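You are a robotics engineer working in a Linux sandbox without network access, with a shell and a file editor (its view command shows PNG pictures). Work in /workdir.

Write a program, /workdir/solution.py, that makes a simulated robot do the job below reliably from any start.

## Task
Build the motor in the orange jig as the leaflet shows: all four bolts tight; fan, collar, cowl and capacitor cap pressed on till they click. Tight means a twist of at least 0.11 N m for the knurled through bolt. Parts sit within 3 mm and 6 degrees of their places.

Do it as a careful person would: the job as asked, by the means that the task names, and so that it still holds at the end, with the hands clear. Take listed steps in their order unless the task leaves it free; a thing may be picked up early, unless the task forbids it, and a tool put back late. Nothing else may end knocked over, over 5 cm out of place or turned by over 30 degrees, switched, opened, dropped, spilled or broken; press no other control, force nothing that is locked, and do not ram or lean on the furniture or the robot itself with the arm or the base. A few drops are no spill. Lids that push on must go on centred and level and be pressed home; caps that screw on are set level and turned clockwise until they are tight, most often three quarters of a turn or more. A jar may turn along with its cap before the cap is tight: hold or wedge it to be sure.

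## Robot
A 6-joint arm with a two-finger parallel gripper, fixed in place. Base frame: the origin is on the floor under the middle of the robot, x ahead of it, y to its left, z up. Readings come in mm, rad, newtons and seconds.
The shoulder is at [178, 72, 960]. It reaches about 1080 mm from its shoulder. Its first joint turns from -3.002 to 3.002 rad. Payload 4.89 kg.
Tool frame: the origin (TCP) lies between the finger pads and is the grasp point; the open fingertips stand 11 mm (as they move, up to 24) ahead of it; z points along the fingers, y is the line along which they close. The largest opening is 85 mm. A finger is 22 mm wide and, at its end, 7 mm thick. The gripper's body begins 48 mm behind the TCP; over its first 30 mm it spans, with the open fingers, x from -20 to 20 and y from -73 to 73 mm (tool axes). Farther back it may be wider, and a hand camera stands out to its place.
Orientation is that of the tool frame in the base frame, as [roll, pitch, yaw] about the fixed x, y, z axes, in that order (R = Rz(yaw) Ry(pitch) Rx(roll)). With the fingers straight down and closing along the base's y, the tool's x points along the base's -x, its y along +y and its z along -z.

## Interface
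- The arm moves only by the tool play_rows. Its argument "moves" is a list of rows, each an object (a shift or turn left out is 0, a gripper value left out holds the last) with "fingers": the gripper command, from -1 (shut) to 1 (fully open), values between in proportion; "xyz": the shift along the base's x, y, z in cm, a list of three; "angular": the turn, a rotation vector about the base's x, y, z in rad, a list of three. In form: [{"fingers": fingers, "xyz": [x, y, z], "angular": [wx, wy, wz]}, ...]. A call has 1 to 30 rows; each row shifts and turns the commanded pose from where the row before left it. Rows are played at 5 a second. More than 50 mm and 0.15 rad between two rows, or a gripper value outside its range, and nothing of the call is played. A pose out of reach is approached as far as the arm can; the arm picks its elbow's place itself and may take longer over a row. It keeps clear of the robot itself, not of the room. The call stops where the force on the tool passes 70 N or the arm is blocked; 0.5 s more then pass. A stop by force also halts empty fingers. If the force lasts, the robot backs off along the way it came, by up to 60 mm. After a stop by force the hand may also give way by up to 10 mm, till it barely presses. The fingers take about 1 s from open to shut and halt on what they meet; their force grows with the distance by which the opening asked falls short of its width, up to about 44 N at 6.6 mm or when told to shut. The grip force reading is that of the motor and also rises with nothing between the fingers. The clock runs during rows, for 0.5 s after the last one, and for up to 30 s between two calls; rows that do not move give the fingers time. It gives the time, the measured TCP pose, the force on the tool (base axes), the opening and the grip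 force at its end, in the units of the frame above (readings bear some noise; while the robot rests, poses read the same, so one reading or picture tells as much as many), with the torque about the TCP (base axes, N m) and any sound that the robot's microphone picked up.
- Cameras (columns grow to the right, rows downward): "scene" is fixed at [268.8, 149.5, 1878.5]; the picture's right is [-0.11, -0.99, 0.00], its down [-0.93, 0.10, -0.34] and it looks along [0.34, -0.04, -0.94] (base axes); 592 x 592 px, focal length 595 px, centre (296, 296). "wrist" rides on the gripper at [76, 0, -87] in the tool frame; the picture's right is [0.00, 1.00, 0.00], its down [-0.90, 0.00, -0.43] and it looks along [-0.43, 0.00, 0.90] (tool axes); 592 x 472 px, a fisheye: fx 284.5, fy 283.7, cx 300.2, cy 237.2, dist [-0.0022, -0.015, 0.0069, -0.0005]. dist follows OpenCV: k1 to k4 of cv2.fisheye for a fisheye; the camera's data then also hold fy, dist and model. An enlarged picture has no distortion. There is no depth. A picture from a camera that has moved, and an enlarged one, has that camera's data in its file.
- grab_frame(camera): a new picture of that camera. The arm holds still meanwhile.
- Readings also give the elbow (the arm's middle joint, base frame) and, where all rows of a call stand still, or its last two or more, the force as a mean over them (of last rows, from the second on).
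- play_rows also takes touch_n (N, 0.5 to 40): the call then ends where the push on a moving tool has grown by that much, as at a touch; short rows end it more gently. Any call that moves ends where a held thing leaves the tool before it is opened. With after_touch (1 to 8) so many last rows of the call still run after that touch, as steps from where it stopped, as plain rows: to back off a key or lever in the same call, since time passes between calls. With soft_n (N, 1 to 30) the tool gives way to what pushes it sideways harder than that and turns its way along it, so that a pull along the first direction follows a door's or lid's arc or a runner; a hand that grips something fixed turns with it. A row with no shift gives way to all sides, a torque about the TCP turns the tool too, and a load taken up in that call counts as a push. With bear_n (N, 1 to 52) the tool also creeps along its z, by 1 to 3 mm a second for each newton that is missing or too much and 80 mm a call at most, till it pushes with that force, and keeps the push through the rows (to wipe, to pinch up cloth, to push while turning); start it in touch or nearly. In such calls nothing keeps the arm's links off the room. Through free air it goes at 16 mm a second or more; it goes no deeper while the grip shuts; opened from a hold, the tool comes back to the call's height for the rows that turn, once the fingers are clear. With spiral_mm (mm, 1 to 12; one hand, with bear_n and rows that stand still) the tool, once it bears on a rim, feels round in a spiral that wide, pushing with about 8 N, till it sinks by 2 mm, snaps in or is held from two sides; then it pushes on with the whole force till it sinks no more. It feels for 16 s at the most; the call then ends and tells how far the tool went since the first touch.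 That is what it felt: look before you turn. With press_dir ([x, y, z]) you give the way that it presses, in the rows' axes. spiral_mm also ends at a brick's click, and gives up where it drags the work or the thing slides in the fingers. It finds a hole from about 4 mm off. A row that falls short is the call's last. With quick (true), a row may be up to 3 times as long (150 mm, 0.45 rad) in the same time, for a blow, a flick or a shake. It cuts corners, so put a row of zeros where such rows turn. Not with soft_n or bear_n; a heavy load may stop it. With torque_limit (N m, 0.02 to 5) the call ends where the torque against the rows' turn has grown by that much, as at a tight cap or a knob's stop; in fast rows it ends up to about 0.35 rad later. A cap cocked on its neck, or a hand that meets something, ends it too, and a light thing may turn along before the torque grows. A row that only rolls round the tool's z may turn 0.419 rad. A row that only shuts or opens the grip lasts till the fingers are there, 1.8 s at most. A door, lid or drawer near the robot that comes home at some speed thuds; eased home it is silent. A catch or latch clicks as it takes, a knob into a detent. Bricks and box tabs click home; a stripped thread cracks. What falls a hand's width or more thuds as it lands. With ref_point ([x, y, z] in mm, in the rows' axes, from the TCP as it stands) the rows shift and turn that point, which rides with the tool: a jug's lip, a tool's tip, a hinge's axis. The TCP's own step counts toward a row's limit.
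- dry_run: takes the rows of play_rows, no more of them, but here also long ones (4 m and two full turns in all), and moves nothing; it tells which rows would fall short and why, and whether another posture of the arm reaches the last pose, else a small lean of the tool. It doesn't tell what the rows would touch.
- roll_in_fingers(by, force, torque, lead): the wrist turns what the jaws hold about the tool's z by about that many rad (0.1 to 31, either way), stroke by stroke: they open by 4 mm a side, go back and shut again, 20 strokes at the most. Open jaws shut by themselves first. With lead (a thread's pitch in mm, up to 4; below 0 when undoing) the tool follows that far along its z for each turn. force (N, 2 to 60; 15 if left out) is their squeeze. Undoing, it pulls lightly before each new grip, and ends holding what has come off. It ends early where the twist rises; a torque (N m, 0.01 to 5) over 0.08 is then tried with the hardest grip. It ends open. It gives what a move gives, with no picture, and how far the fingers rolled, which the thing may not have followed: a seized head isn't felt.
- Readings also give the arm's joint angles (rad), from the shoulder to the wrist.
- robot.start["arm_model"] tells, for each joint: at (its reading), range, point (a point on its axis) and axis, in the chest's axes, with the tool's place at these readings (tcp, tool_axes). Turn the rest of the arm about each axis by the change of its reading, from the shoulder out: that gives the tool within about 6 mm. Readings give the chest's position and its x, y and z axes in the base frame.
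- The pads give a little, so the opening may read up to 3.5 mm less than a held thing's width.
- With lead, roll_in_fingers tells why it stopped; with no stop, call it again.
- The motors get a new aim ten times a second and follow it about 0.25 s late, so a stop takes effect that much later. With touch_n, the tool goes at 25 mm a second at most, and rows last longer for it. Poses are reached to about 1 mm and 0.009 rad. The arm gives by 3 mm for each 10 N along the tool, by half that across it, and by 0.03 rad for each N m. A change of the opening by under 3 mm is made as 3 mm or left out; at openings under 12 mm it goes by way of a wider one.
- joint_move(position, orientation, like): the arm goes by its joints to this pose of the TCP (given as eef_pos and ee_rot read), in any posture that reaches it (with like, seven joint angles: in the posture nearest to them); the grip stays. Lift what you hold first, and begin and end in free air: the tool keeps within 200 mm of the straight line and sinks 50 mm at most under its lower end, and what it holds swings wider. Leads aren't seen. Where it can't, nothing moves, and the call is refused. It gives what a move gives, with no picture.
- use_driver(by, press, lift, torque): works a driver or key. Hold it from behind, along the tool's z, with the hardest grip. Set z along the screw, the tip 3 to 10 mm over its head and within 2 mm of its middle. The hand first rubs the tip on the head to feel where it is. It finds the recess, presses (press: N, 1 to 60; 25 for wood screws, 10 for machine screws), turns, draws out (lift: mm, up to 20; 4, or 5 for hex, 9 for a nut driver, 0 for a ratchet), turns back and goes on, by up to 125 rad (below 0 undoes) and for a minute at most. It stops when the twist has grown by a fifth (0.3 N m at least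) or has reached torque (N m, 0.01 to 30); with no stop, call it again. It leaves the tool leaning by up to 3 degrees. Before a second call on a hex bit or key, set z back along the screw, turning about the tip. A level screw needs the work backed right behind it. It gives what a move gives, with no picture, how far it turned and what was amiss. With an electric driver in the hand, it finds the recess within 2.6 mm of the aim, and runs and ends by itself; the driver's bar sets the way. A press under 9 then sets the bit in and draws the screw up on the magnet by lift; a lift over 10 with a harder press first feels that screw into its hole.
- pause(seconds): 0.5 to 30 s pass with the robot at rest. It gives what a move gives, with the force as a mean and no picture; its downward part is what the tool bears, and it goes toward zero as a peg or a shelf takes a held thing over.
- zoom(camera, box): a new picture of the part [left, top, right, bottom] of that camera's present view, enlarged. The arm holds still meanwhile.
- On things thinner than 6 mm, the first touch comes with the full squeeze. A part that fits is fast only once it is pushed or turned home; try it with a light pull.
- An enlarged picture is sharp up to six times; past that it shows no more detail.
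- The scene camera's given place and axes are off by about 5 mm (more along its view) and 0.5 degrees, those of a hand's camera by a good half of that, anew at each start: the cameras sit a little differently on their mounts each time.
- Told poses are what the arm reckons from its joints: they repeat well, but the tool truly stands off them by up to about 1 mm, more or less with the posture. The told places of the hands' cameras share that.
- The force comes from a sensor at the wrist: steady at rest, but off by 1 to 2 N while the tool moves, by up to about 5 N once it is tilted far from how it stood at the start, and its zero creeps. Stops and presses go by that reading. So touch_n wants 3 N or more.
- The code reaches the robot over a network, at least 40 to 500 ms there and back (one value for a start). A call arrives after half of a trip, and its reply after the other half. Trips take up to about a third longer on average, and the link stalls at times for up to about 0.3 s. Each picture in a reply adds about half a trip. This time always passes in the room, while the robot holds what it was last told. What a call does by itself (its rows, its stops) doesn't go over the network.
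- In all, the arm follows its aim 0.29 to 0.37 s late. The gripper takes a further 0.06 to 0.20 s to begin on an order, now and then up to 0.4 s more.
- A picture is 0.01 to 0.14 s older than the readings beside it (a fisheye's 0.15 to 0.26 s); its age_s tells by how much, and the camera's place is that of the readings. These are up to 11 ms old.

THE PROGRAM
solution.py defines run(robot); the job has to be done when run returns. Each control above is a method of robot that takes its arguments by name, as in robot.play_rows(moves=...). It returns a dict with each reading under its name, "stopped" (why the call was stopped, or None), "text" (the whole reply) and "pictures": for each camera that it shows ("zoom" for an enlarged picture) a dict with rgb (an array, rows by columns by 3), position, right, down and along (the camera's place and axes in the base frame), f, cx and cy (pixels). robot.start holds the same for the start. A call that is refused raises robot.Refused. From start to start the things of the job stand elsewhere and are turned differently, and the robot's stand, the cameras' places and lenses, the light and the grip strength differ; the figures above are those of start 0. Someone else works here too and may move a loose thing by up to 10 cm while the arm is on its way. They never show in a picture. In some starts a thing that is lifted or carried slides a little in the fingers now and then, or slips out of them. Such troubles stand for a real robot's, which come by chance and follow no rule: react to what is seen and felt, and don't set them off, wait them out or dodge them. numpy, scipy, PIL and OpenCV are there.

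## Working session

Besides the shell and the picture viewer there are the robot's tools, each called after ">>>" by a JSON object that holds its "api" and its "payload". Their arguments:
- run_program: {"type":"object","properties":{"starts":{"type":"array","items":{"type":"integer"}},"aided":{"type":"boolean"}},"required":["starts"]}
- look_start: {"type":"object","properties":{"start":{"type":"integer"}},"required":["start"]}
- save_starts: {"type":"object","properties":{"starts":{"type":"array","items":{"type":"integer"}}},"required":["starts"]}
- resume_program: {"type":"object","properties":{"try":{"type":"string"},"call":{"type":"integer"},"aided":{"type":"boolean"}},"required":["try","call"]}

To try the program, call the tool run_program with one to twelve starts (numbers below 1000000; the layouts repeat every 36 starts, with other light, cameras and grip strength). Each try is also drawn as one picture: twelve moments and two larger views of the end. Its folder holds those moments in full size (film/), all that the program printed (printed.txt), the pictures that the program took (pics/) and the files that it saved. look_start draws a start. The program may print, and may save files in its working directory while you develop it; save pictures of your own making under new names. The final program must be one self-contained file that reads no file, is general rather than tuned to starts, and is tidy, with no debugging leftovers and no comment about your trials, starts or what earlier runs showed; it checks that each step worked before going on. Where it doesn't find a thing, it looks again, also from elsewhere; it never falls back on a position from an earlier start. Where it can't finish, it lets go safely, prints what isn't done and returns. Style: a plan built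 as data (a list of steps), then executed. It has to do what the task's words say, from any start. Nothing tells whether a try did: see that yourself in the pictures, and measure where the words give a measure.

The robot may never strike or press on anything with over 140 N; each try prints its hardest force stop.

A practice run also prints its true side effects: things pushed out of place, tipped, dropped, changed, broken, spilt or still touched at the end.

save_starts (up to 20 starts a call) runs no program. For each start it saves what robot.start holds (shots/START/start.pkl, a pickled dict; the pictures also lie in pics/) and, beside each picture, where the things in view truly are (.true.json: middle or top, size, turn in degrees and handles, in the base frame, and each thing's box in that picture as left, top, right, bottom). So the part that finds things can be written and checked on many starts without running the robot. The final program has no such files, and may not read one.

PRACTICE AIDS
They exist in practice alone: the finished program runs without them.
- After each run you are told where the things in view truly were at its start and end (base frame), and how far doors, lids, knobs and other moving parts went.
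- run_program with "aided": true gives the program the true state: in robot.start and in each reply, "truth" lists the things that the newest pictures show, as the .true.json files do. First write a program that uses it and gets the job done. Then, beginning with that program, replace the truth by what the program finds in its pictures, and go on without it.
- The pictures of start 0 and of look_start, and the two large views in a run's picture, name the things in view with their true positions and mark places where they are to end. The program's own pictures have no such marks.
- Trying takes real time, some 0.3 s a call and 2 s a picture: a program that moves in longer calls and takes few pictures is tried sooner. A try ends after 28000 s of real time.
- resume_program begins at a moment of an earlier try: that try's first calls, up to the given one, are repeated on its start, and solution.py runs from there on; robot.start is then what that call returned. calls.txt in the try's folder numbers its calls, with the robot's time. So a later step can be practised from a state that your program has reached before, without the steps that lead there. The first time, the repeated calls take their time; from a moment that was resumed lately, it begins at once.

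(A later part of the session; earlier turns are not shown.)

>>> {"api": "run_program", "payload": {"starts": [252,254,255,256,257,258,262,263,268,271], "aided": true}}

```text
start 252: the program ran to its end; ended at 615 s after 242 calls; force stops 0; side effects: none; picture: runs/044_start252/film.png
truly, at the start (base frame, mm): front end shield middle [555.0, 239.0, 749.0], turned -123.0 degrees; ball bearing middle [782.0, 107.0, 744.0], turned 162.0 degrees; teal motor stator middle [742.0, 222.0, 777.0], turned 80.0 degrees; motor rotor middle [881.0, -272.0, 760.0], turned -8.0 degrees; brass spacer sleeve middle [782.0, -226.0, 749.0], turned -174.0 degrees; ball bearing middle [599.0, -10.0, 744.0], turned 15.0 degrees; red fibre washer middle [521.0, -300.0, 755.0], turned -75.0 degrees; rear end shield middle [556.0, 500.0, 750.0], turned -27.0 degrees; white run capacitor middle [635.0, -345.0, 767.0], turned -75.0 degrees; knurled through bolt middle [710.0, -146.0, 790.0], turned -90.0 degrees; knurled through bolt middle [710.0, -178.0, 790.0], turned -90.0 degrees; knurled through bolt middle [710.0, -210.0, 790.0], turned -90.0 degrees; knurled through bolt middle [710.0, -242.0, 790.0], turned -90.0 degrees; white cooling fan middle [556.0, -172.0, 751.0], turned 92.0 degrees; black fan collar middle [702.0, -5.0, 744.0], turned 35.0 degrees; teal fan cowl middle [712.0, 501.0, 769.0], turned -25.0 degrees
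truly, at the end (base frame, mm): front end shield middle [620.0, 70.0, 783.0], turned -180.0 degrees; ball bearing middle [782.0, 107.0, 744.0], turned 162.0 degrees; teal motor stator middle [620.0, 59.0, 819.0], turned -90.0 degrees; motor rotor middle [881.0, -272.0, 760.0], turned -8.0 degrees; brass spacer sleeve middle [782.0, -226.0, 749.0], turned -174.0 degrees; ball bearing middle [620.0, 70.0, 791.0], turned 106.0 degrees; red fibre washer middle [521.0, -300.0, 755.0], turned -75.0 degrees; rear end shield middle [556.0, 500.0, 750.0], turned -27.0 degrees; white run capacitor middle [635.0, -345.0, 767.0], turned -75.0 degrees; knurled through bolt middle [710.0, -146.0, 790.0], turned -90.0 degrees; knurled through bolt middle [710.0, -178.0, 790.0], turned -90.0 degrees; knurled through bolt middle [710.0, -210.0, 790.0], turned -90.0 degrees; knurled through bolt middle [710.0, -242.0, 790.0], turned -90.0 degrees; white cooling fan middle [556.0, -172.0, 751.0], turned 92.0 degrees; black fan collar middle [702.0, -5.0, 744.0], turned 35.0 degrees; teal fan cowl middle [712.0, 501.0, 769.0], turned -25.0 degrees
front shield: a part slipped out of the fingers
front shield: a part slipped out of the fingers
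stator: a part slipped out of the fingers
stator: a part slipped out of the fingers
stator: a part slipped out of the fingers
The motor is built.

start 254: the program ran to its end; ended at 1118 s after 520 calls; force stops 0; side effects: none; picture: runs/044_start254/film.png
truly, at the start (base frame, mm): front end shield middle [195.0, 552.0, 749.0], turned -23.0 degrees; ball bearing middle [531.0, 398.0, 744.0], turned -77.0 degrees; teal motor stator middle [368.0, 637.0, 777.0], turned -141.0 degrees; motor rotor middle [756.0, 184.0, 760.0], turned 180.0 degrees; brass spacer sleeve middle [310.0, 377.0, 749.0], turned 90.0 degrees; ball bearing middle [784.0, 491.0, 744.0], turned -70.0 degrees; red fibre washer middle [534.0, 228.0, 755.0], turned -58.0 degrees; rear end shield middle [241.0, 732.0, 750.0], turned 76.0 degrees; white run capacitor middle [440.0, 333.0, 767.0], turned 81.0 degrees; knurled through bolt middle [641.0, 434.0, 790.0], turned -45.0 degrees; knurled through bolt middle [663.0, 412.0, 790.0], turned -45.0 degrees; knurled through bolt middle [686.0, 389.0, 790.0], turned -45.0 degrees; knurled through bolt middle [709.0, 366.0, 790.0], turned -45.0 degrees; white cooling fan middle [617.0, 308.0, 751.0], turned 14.0 degrees; black fan collar middle [502.0, 646.0, 744.0], turned -86.0 degrees; teal fan cowl middle [208.0, 937.0, 769.0], turned 51.0 degrees
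truly, at the end (base frame, mm): front end shield middle [424.0, 524.0, 783.0], turned -45.0 degrees; teal motor stator middle [432.0, 516.0, 819.0], turned -45.0 degrees; motor rotor middle [425.0, 524.0, 826.0], turned 148.0 degrees; rear end shield middle [425.0, 524.0, 860.0], turned 45.0 degrees; white run capacitor middle [440.0, 333.0, 767.0], turned 81.0 degrees; knurled through bolt middle [471.0, 524.0, 828.0], turned 46.0 degrees; knurled through bolt middle [424.0, 571.0, 828.0], turned -103.0 degrees; knurled through bolt middle [378.0, 524.0, 828.0], turned 74.0 degrees; knurled through bolt middle [424.0, 477.0, 828.0], turned -117.0 degrees; white cooling fan middle [617.0, 308.0, 751.0], turned 14.0 degrees; black fan collar middle [502.0, 646.0, 744.0], turned -86.0 degrees; teal fan cowl middle [208.0, 937.0, 769.0], turned 51.0 degrees; black capacitor cap middle [212.0, 565.0, 747.0], turned 94.0 degrees; washer rest middle [534.0, 228.0, 747.0], turned -58.0 degrees; motor leaflet middle [642.0, 730.0, 873.0], turned -51.0 degrees
bolt 1: a part slipped out of the fingers
bolt 1: the bolt is not on its seat
bolt 2: a part slipped out of the fingers
bolt 2: the bolt is not on its seat
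bolt 3: a part slipped out of the fingers
bolt 3: the fingers met something beside the bolt
bolt 3: the fingers met something beside the bolt
bolt 4: a part slipped out of the fingers
The motor is built.

start 255: the program ran to its end; ended at 1629 s after 696 calls; force stops 0; side effects: none; picture: runs/044_start255/film.png
truly, at the start (base frame, mm): front end shield middle [308.0, 516.0, 749.0], turned 133.0 degrees; ball bearing middle [442.0, 392.0, 744.0], turned -148.0 degrees; teal motor stator middle [448.0, 587.0, 777.0], turned -52.0 degrees; motor rotor middle [655.0, 168.0, 760.0], turned -109.0 degrees; brass spacer sleeve middle [606.0, 395.0, 749.0], turned -17.0 degrees; ball bearing middle [678.0, 352.0, 744.0], turned 94.0 degrees; red fibre washer middle [591.0, 203.0, 755.0], turned -40.0 degrees; rear end shield middle [267.0, 649.0, 750.0], turned -165.0 degrees; white run capacitor middle [531.0, 354.0, 767.0], turned 18.0 degrees; knurled through bolt middle [747.0, 399.0, 790.0], turned -45.0 degrees; knurled through bolt middle [769.0, 376.0, 790.0], turned -45.0 degrees; knurled through bolt middle [792.0, 354.0, 790.0], turned -45.0 degrees; knurled through bolt middle [815.0, 331.0, 790.0], turned -45.0 degrees; white cooling fan middle [629.0, 536.0, 751.0], turned -60.0 degrees; black fan collar middle [795.0, 480.0, 744.0], turned 125.0 degrees; teal fan cowl middle [308.0, 821.0, 769.0], turned 69.0 degrees
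truly, at the end (base frame, mm): front end shield middle [530.0, 488.0, 783.0], turned 135.0 degrees; teal motor stator middle [539.0, 480.0, 819.0], turned -45.0 degrees; motor rotor middle [530.0, 488.0, 826.0], turned 129.0 degrees; ball bearing middle [530.0, 488.0, 858.0], turned 109.0 degrees; red fibre washer middle [531.0, 488.0, 864.0], turned -41.0 degrees; rear end shield middle [413.0, 568.0, 750.0], turned -117.0 degrees; white run capacitor middle [531.0, 354.0, 767.0], turned 18.0 degrees; knurled through bolt middle [747.0, 399.0, 790.0], turned -45.0 degrees; knurled through bolt middle [769.0, 376.0, 790.0], turned -45.0 degrees; knurled through bolt middle [792.0, 354.0, 790.0], turned -45.0 degrees; knurled through bolt middle [815.0, 331.0, 790.0], turned -45.0 degrees; white cooling fan middle [629.0, 536.0, 751.0], turned -60.0 degrees; black fan collar middle [795.0, 480.0, 744.0], turned 125.0 degrees; teal fan cowl middle [308.0, 821.0, 769.0], turned 69.0 degrees; black capacitor cap middle [815.0, 426.0, 747.0], turned 175.0 degrees
stator: the stator is not where it was
rear shield: a part slipped out of the fingers
rear shield: not to be seen: rear shield
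rear shield: not to be seen: rear shield
rear shield: not to be seen: rear shield
rear shield: not to be seen: rear shield
rear shield: not to be seen: rear shield
Not done: rear shield

start 256: the program ran to its end; ended at 1418 s after 609 calls; force stops 0; side effects: none; picture: runs/044_start256/film.png
truly, at the start (base frame, mm): front end shield middle [358.0, 458.0, 749.0], turned 20.0 degrees; ball bearing middle [702.0, 530.0, 744.0], turned -140.0 degrees; teal motor stator middle [371.0, 734.0, 777.0], turned 151.0 degrees; motor rotor middle [591.0, 585.0, 760.0], turned -52.0 degrees; brass spacer sleeve middle [835.0, 381.0, 749.0], turned 102.0 degrees; ball bearing middle [476.0, 388.0, 744.0], turned 152.0 degrees; red fibre washer middle [714.0, 298.0, 755.0], turned -79.0 degrees; rear end shield middle [156.0, 676.0, 750.0], turned -73.0 degrees; white run capacitor middle [675.0, 380.0, 767.0], turned -177.0 degrees; knurled through bolt middle [711.0, 434.0, 790.0], turned -45.0 degrees; knurled through bolt middle [734.0, 412.0, 790.0], turned -45.0 degrees; knurled through bolt middle [757.0, 389.0, 790.0], turned -45.0 degrees; knurled through bolt middle [779.0, 366.0, 790.0], turned -45.0 degrees; white cooling fan middle [448.0, 614.0, 751.0], turned -127.0 degrees; black fan collar middle [570.0, 292.0, 744.0], turned -14.0 degrees; teal fan cowl middle [266.0, 861.0, 769.0], turned 131.0 degrees
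truly, at the end (base frame, mm): 
rear shield: a part slipped out of the fingers
rear shield: not to be seen: rear shield
rear shield: not to be seen: rear shield
rear shield: not to be seen: rear shield
rear shield: not to be seen: rear shield
Not done: rear shield, fan, collar, cowl, capacitor, capacitor cap, hands clear

start 257: the program ran to its end; ended at 1390 s after 713 calls; force stops 0; side effects: none; picture: runs/044_start257/film.png
truly, at the start (base frame, mm): front end shield middle [372.0, 898.0, 749.0], turned -150.0 degrees; ball bearing middle [782.0, 375.0, 744.0], turned 31.0 degrees; teal motor stator middle [406.0, 706.0, 777.0], turned 88.0 degrees; motor rotor middle [891.0, 337.0, 760.0], turned -26.0 degrees; brass spacer sleeve middle [565.0, 459.0, 749.0], turned 133.0 degrees; ball bearing middle [750.0, 276.0, 744.0], turned 103.0 degrees; red fibre washer middle [703.0, 231.0, 755.0], turned -41.0 degrees; rear end shield middle [426.0, 506.0, 750.0], turned 134.0 degrees; white run capacitor middle [712.0, 423.0, 767.0], turned 147.0 degrees; knurled through bolt middle [747.0, 470.0, 790.0], turned -45.0 degrees; knurled through bolt middle [769.0, 447.0, 790.0], turned -45.0 degrees; knurled through bolt middle [792.0, 424.0, 790.0], turned -45.0 degrees; knurled through bolt middle [815.0, 402.0, 790.0], turned -45.0 degrees; white cooling fan middle [625.0, 354.0, 751.0], turned 164.0 degrees; black fan collar middle [669.0, 652.0, 744.0], turned -33.0 degrees; teal fan cowl middle [218.0, 776.0, 769.0], turned -109.0 degrees
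truly, at the end (base frame, mm): front end shield middle [530.0, 558.0, 783.0], turned -135.0 degrees; teal motor stator middle [537.0, 551.0, 819.0], turned -45.0 degrees; rear end shield middle [530.0, 559.0, 860.0], turned 135.0 degrees; white run capacitor middle [712.0, 423.0, 767.0], turned 147.0 degrees; knurled through bolt middle [747.0, 470.0, 790.0], turned -45.0 degrees; knurled through bolt middle [769.0, 447.0, 790.0], turned -45.0 degrees; knurled through bolt middle [792.0, 424.0, 790.0], turned -45.0 degrees; knurled through bolt middle [815.0, 402.0, 790.0], turned -45.0 degrees; white cooling fan middle [530.0, 559.0, 884.0], turned 174.0 degrees; black fan collar middle [530.0, 559.0, 900.0], turned -32.0 degrees; teal fan cowl middle [442.0, 771.0, 785.0], turned 114.0 degrees; black capacitor cap middle [486.0, 433.0, 747.0], turned 122.0 degrees
fan: a part slipped out of the fingers
fan: a part slipped out of the fingers
cowl: a part slipped out of the fingers
cowl: not to be seen: cowl
cowl: not to be seen: cowl
cowl: not to be seen: cowl
cowl: not to be seen: cowl
cowl: not to be seen: cowl
Not done: cowl, capacitor, capacitor cap, hands clear

start 258: the program ran to its end; ended at 1167 s after 427 calls; force stops 0; side effects: none; picture: runs/044_start258/film.png
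truly, at the start (base frame, mm): front end shield middle [212.0, 623.0, 749.0], turned -120.0 degrees; ball bearing middle [538.0, 416.0, 744.0], turned -101.0 degrees; teal motor stator middle [460.0, 667.0, 777.0], turned -75.0 degrees; motor rotor middle [485.0, 505.0, 766.0], turned -35.0 degrees; brass spacer sleeve middle [703.0, 152.0, 749.0], turned 98.0 degrees; ball bearing middle [598.0, 473.0, 744.0], turned 0.0 degrees; red fibre washer middle [653.0, 185.0, 755.0], turned -60.0 degrees; rear end shield middle [181.0, 879.0, 750.0], turned -136.0 degrees; white run capacitor middle [678.0, 409.0, 767.0], turned 16.0 degrees; knurled through bolt middle [711.0, 434.0, 790.0], turned -45.0 degrees; knurled through bolt middle [734.0, 412.0, 790.0], turned -45.0 degrees; knurled through bolt middle [757.0, 389.0, 790.0], turned -45.0 degrees; knurled through bolt middle [779.0, 366.0, 790.0], turned -45.0 degrees; white cooling fan middle [646.0, 318.0, 751.0], turned 29.0 degrees; black fan collar middle [583.0, 624.0, 744.0], turned 48.0 degrees; teal fan cowl middle [313.0, 746.0, 769.0], turned -21.0 degrees
truly, at the end (base frame, mm): teal motor stator middle [503.0, 515.0, 819.0], turned -46.0 degrees; rear end shield middle [495.0, 523.0, 860.0], turned -136.0 degrees; knurled through bolt middle [542.0, 523.0, 824.0], turned -9.0 degrees; knurled through bolt middle [496.0, 570.0, 824.0], turned -6.0 degrees; knurled through bolt middle [448.0, 524.0, 824.0], turned -3.0 degrees; knurled through bolt middle [494.0, 477.0, 824.0], turned -44.0 degrees; white cooling fan middle [495.0, 523.0, 884.0], turned 59.0 degrees; teal fan cowl middle [495.0, 523.0, 882.0], turned -46.0 degrees; black capacitor cap middle [540.0, 478.0, 846.0], turned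 -50.0 degrees; motor leaflet middle [656.0, 771.0, 873.0], turned -41.0 degrees
cowl: the cowl is not where it was
The motor is built.

start 262: the program ran to its end; ended at 940 s after 554 calls; force stops 0; side effects: none; picture: runs/044_start262/film.png
truly, at the start (base frame, mm): front end shield middle [157.0, 565.0, 749.0], turned 116.0 degrees; ball bearing middle [347.0, 474.0, 744.0], turned 18.0 degrees; teal motor stator middle [308.0, 636.0, 777.0], turned 26.0 degrees; motor rotor middle [695.0, 202.0, 760.0], turned 81.0 degrees; brass spacer sleeve middle [492.0, 257.0, 749.0], turned 124.0 degrees; ball bearing middle [592.0, 285.0, 744.0], turned 98.0 degrees; red fibre washer middle [572.0, 172.0, 755.0], turned -50.0 degrees; rear end shield middle [83.0, 733.0, 750.0], turned -84.0 degrees; white run capacitor middle [630.0, 324.0, 767.0], turned 92.0 degrees; knurled through bolt middle [640.0, 434.0, 790.0], turned -45.0 degrees; knurled through bolt middle [663.0, 412.0, 790.0], turned -45.0 degrees; knurled through bolt middle [686.0, 389.0, 790.0], turned -45.0 degrees; knurled through bolt middle [708.0, 367.0, 790.0], turned -45.0 degrees; white cooling fan middle [391.0, 387.0, 751.0], turned 150.0 degrees; black fan collar middle [657.0, 520.0, 744.0], turned 38.0 degrees; teal fan cowl middle [359.0, 874.0, 769.0], turned -128.0 degrees
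truly, at the end (base frame, mm): front end shield middle [424.0, 523.0, 783.0], turned 135.0 degrees; teal motor stator middle [432.0, 516.0, 819.0], turned -44.0 degrees; motor rotor middle [424.0, 524.0, 826.0], turned 167.0 degrees; ball bearing middle [424.0, 524.0, 858.0], turned 122.0 degrees; red fibre washer middle [425.0, 524.0, 864.0], turned -34.0 degrees; rear end shield middle [424.0, 523.0, 860.0], turned -135.0 degrees; white run capacitor middle [630.0, 324.0, 767.0], turned 92.0 degrees; knurled through bolt middle [471.0, 524.0, 828.0], turned -17.0 degrees; knurled through bolt middle [424.0, 570.0, 828.0], turned -75.0 degrees; knurled through bolt middle [686.0, 389.0, 790.0], turned -45.0 degrees; knurled through bolt middle [708.0, 367.0, 790.0], turned -45.0 degrees; white cooling fan middle [391.0, 387.0, 751.0], turned 150.0 degrees; black fan collar middle [657.0, 520.0, 744.0], turned 38.0 degrees; teal fan cowl middle [359.0, 874.0, 769.0], turned -128.0 degrees; black capacitor cap middle [475.0, 338.0, 747.0], turned 62.0 degrees; motor leaflet middle [681.0, 741.0, 873.0], turned -47.0 degrees
rotor: a part slipped out of the fingers
sleeve: a part slipped out of the fingers
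sleeve: the sleeve is not where it was
rear bearing: a part slipped out of the fingers
washer: a part slipped out of the fingers
washer: the fingers missed the washer
washer: the fingers missed the washer
washer: the washer is not where it was
rear shield: a part slipped out of the fingers
bolt 1: a part slipped out of the fingers
bolt 2: a part slipped out of the fingers
bolt 2: the bolt does not go in
bolt 2: the bolt is not on its seat
The motor is built.

start 263: the program ran to its end; ended at 875 s after 506 calls; force stops 0; side effects: none; picture: runs/044_start263/film.png
truly, at the start (base frame, mm): front end shield middle [343.0, 434.0, 749.0], turned 138.0 degrees; ball bearing middle [602.0, 446.0, 744.0], turned -52.0 degrees; teal motor stator middle [384.0, 652.0, 777.0], turned 165.0 degrees; motor rotor middle [830.0, 204.0, 760.0], turned 156.0 degrees; brass spacer sleeve middle [725.0, 445.0, 749.0], turned -13.0 degrees; ball bearing middle [494.0, 265.0, 744.0], turned -58.0 degrees; red fibre washer middle [541.0, 171.0, 755.0], turned -49.0 degrees; rear end shield middle [148.0, 683.0, 750.0], turned -151.0 degrees; white run capacitor middle [802.0, 324.0, 767.0], turned -115.0 degrees; knurled through bolt middle [711.0, 363.0, 790.0], turned -45.0 degrees; knurled through bolt middle [734.0, 341.0, 790.0], turned -45.0 degrees; knurled through bolt middle [757.0, 318.0, 790.0], turned -45.0 degrees; knurled through bolt middle [779.0, 296.0, 790.0], turned -45.0 degrees; white cooling fan middle [629.0, 294.0, 751.0], turned 165.0 degrees; black fan collar middle [758.0, 402.0, 744.0], turned -143.0 degrees; teal fan cowl middle [327.0, 862.0, 769.0], turned -114.0 degrees
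truly, at the end (base frame, mm): front end shield middle [495.0, 453.0, 783.0], turned 135.0 degrees; teal motor stator middle [504.0, 445.0, 819.0], turned -45.0 degrees; rear end shield middle [496.0, 453.0, 860.0], turned 135.0 degrees; white run capacitor middle [541.0, 409.0, 818.0], turned 24.0 degrees; knurled through bolt middle [711.0, 363.0, 790.0], turned -45.0 degrees; knurled through bolt middle [734.0, 341.0, 790.0], turned -45.0 degrees; knurled through bolt middle [756.0, 318.0, 790.0], turned -39.0 degrees; knurled through bolt middle [780.0, 295.0, 791.0], turned -45.0 degrees; white cooling fan middle [495.0, 453.0, 884.0], turned 112.0 degrees; teal fan cowl middle [496.0, 453.0, 882.0], turned -135.0 degrees; black capacitor cap middle [541.0, 409.0, 846.0], turned 61.0 degrees; motor leaflet middle [730.0, 647.0, 873.0], turned -47.0 degrees; washer rest middle [541.0, 171.0, 747.0], turned -49.0 degrees
rotor upright in the rack: a part slipped out of the fingers
rotor upright in the rack: a part slipped out of the fingers
collar: a part slipped out of the fingers
capacitor: a part slipped out of the fingers
capacitor cap: the cap is not where it was
capacitor cap: a part slipped out of the fingers
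The motor is built.

start 268: the program ran to its end; ended at 1504 s after 570 calls; force stops 0; side effects: none; picture: runs/044_start268/film.png
truly, at the start (base frame, mm): front end shield middle [462.0, 487.0, 749.0], turned -75.0 degrees; ball bearing middle [702.0, 582.0, 744.0], turned -109.0 degrees; teal motor stator middle [516.0, 740.0, 777.0], turned -46.0 degrees; motor rotor middle [968.0, 493.0, 760.0], turned -12.0 degrees; brass spacer sleeve middle [830.0, 362.0, 749.0], turned 140.0 degrees; ball bearing middle [669.0, 304.0, 744.0], turned -118.0 degrees; red fibre washer middle [749.0, 267.0, 755.0], turned -74.0 degrees; rear end shield middle [304.0, 710.0, 750.0], turned -60.0 degrees; white run capacitor middle [718.0, 378.0, 767.0], turned 87.0 degrees; knurled through bolt middle [817.0, 470.0, 790.0], turned -45.0 degrees; knurled through bolt middle [840.0, 447.0, 790.0], turned -45.0 degrees; knurled through bolt middle [863.0, 425.0, 790.0], turned -45.0 degrees; knurled through bolt middle [885.0, 402.0, 790.0], turned -45.0 degrees; white cooling fan middle [650.0, 430.0, 751.0], turned 141.0 degrees; black fan collar middle [696.0, 496.0, 744.0], turned -104.0 degrees; teal fan cowl middle [367.0, 850.0, 769.0], turned 34.0 degrees
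truly, at the end (base frame, mm): front end shield middle [601.0, 559.0, 783.0], turned -45.0 degrees; teal motor stator middle [609.0, 552.0, 819.0], turned -45.0 degrees; rear end shield middle [601.0, 560.0, 860.0], turned -45.0 degrees; white run capacitor middle [646.0, 515.0, 818.0], turned -153.0 degrees; knurled through bolt middle [647.0, 559.0, 824.0], turned -14.0 degrees; knurled through bolt middle [601.0, 606.0, 824.0], turned -17.0 degrees; knurled through bolt middle [554.0, 559.0, 824.0], turned 17.0 degrees; knurled through bolt middle [601.0, 513.0, 824.0], turned -47.0 degrees; white cooling fan middle [601.0, 560.0, 884.0], turned 140.0 degrees; teal fan cowl middle [601.0, 560.0, 882.0], turned 45.0 degrees; black capacitor cap middle [646.0, 515.0, 846.0], turned 6.0 degrees; motor leaflet middle [805.0, 785.0, 873.0], turned -43.0 degrees; washer rest middle [749.0, 267.0, 747.0], turned -74.0 degrees
bolt 2: the bolt does not go in
bolt 2: the bolt is not seen in the fingers
The motor is built.

start 271: the program ran to its end; ended at 1252 s after 463 calls; force stops 0; side effects: none; picture: runs/044_start271/film.png
truly, at the start (base frame, mm): front end shield middle [599.0, -48.0, 749.0], turned 7.0 degrees; ball bearing middle [656.0, -522.0, 744.0], turned 107.0 degrees; teal motor stator middle [780.0, -96.0, 777.0], turned 132.0 degrees; motor rotor middle [634.0, -282.0, 760.0], turned -94.0 degrees; brass spacer sleeve middle [693.0, -254.0, 749.0], turned 59.0 degrees; ball bearing middle [686.0, -405.0, 744.0], turned -127.0 degrees; red fibre washer middle [506.0, -494.0, 755.0], turned -66.0 degrees; rear end shield middle [601.0, 111.0, 750.0], turned -150.0 degrees; white run capacitor middle [624.0, -451.0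, 767.0], turned 15.0 degrees; knurled through bolt middle [760.0, -396.0, 790.0], turned -90.0 degrees; knurled through bolt middle [760.0, -428.0, 790.0], turned -90.0 degrees; knurled through bolt middle [760.0, -460.0, 790.0], turned -90.0 degrees; knurled through bolt middle [760.0, -492.0, 790.0], turned -90.0 degrees; white cooling fan middle [548.0, -193.0, 751.0], turned -79.0 degrees; black fan collar middle [631.0, -367.0, 744.0], turned 83.0 degrees; teal fan cowl middle [851.0, 154.0, 769.0], turned -85.0 degrees
truly, at the end (base frame, mm): rear end shield middle [670.0, -180.0, 860.0], turned 179.0 degrees; knurled through bolt middle [703.0, -213.0, 824.0], turned -76.0 degrees; knurled through bolt middle [703.0, -147.0, 824.0], turned -72.0 degrees; knurled through bolt middle [637.0, -147.0, 824.0], turned -73.0 degrees; knurled through bolt middle [637.0, -213.0, 824.0], turned -84.0 degrees; white cooling fan middle [671.0, -180.0, 884.0], turned -80.0 degrees; teal fan cowl middle [670.0, -180.0, 882.0], turned -91.0 degrees; black capacitor cap middle [671.0, -243.0, 846.0], turned 68.0 degrees; motor leaflet middle [986.0, -184.0, 873.0], turned -88.0 degrees; washer rest middle [506.0, -494.0, 747.0], turned -66.0 degrees
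The motor is built.
```

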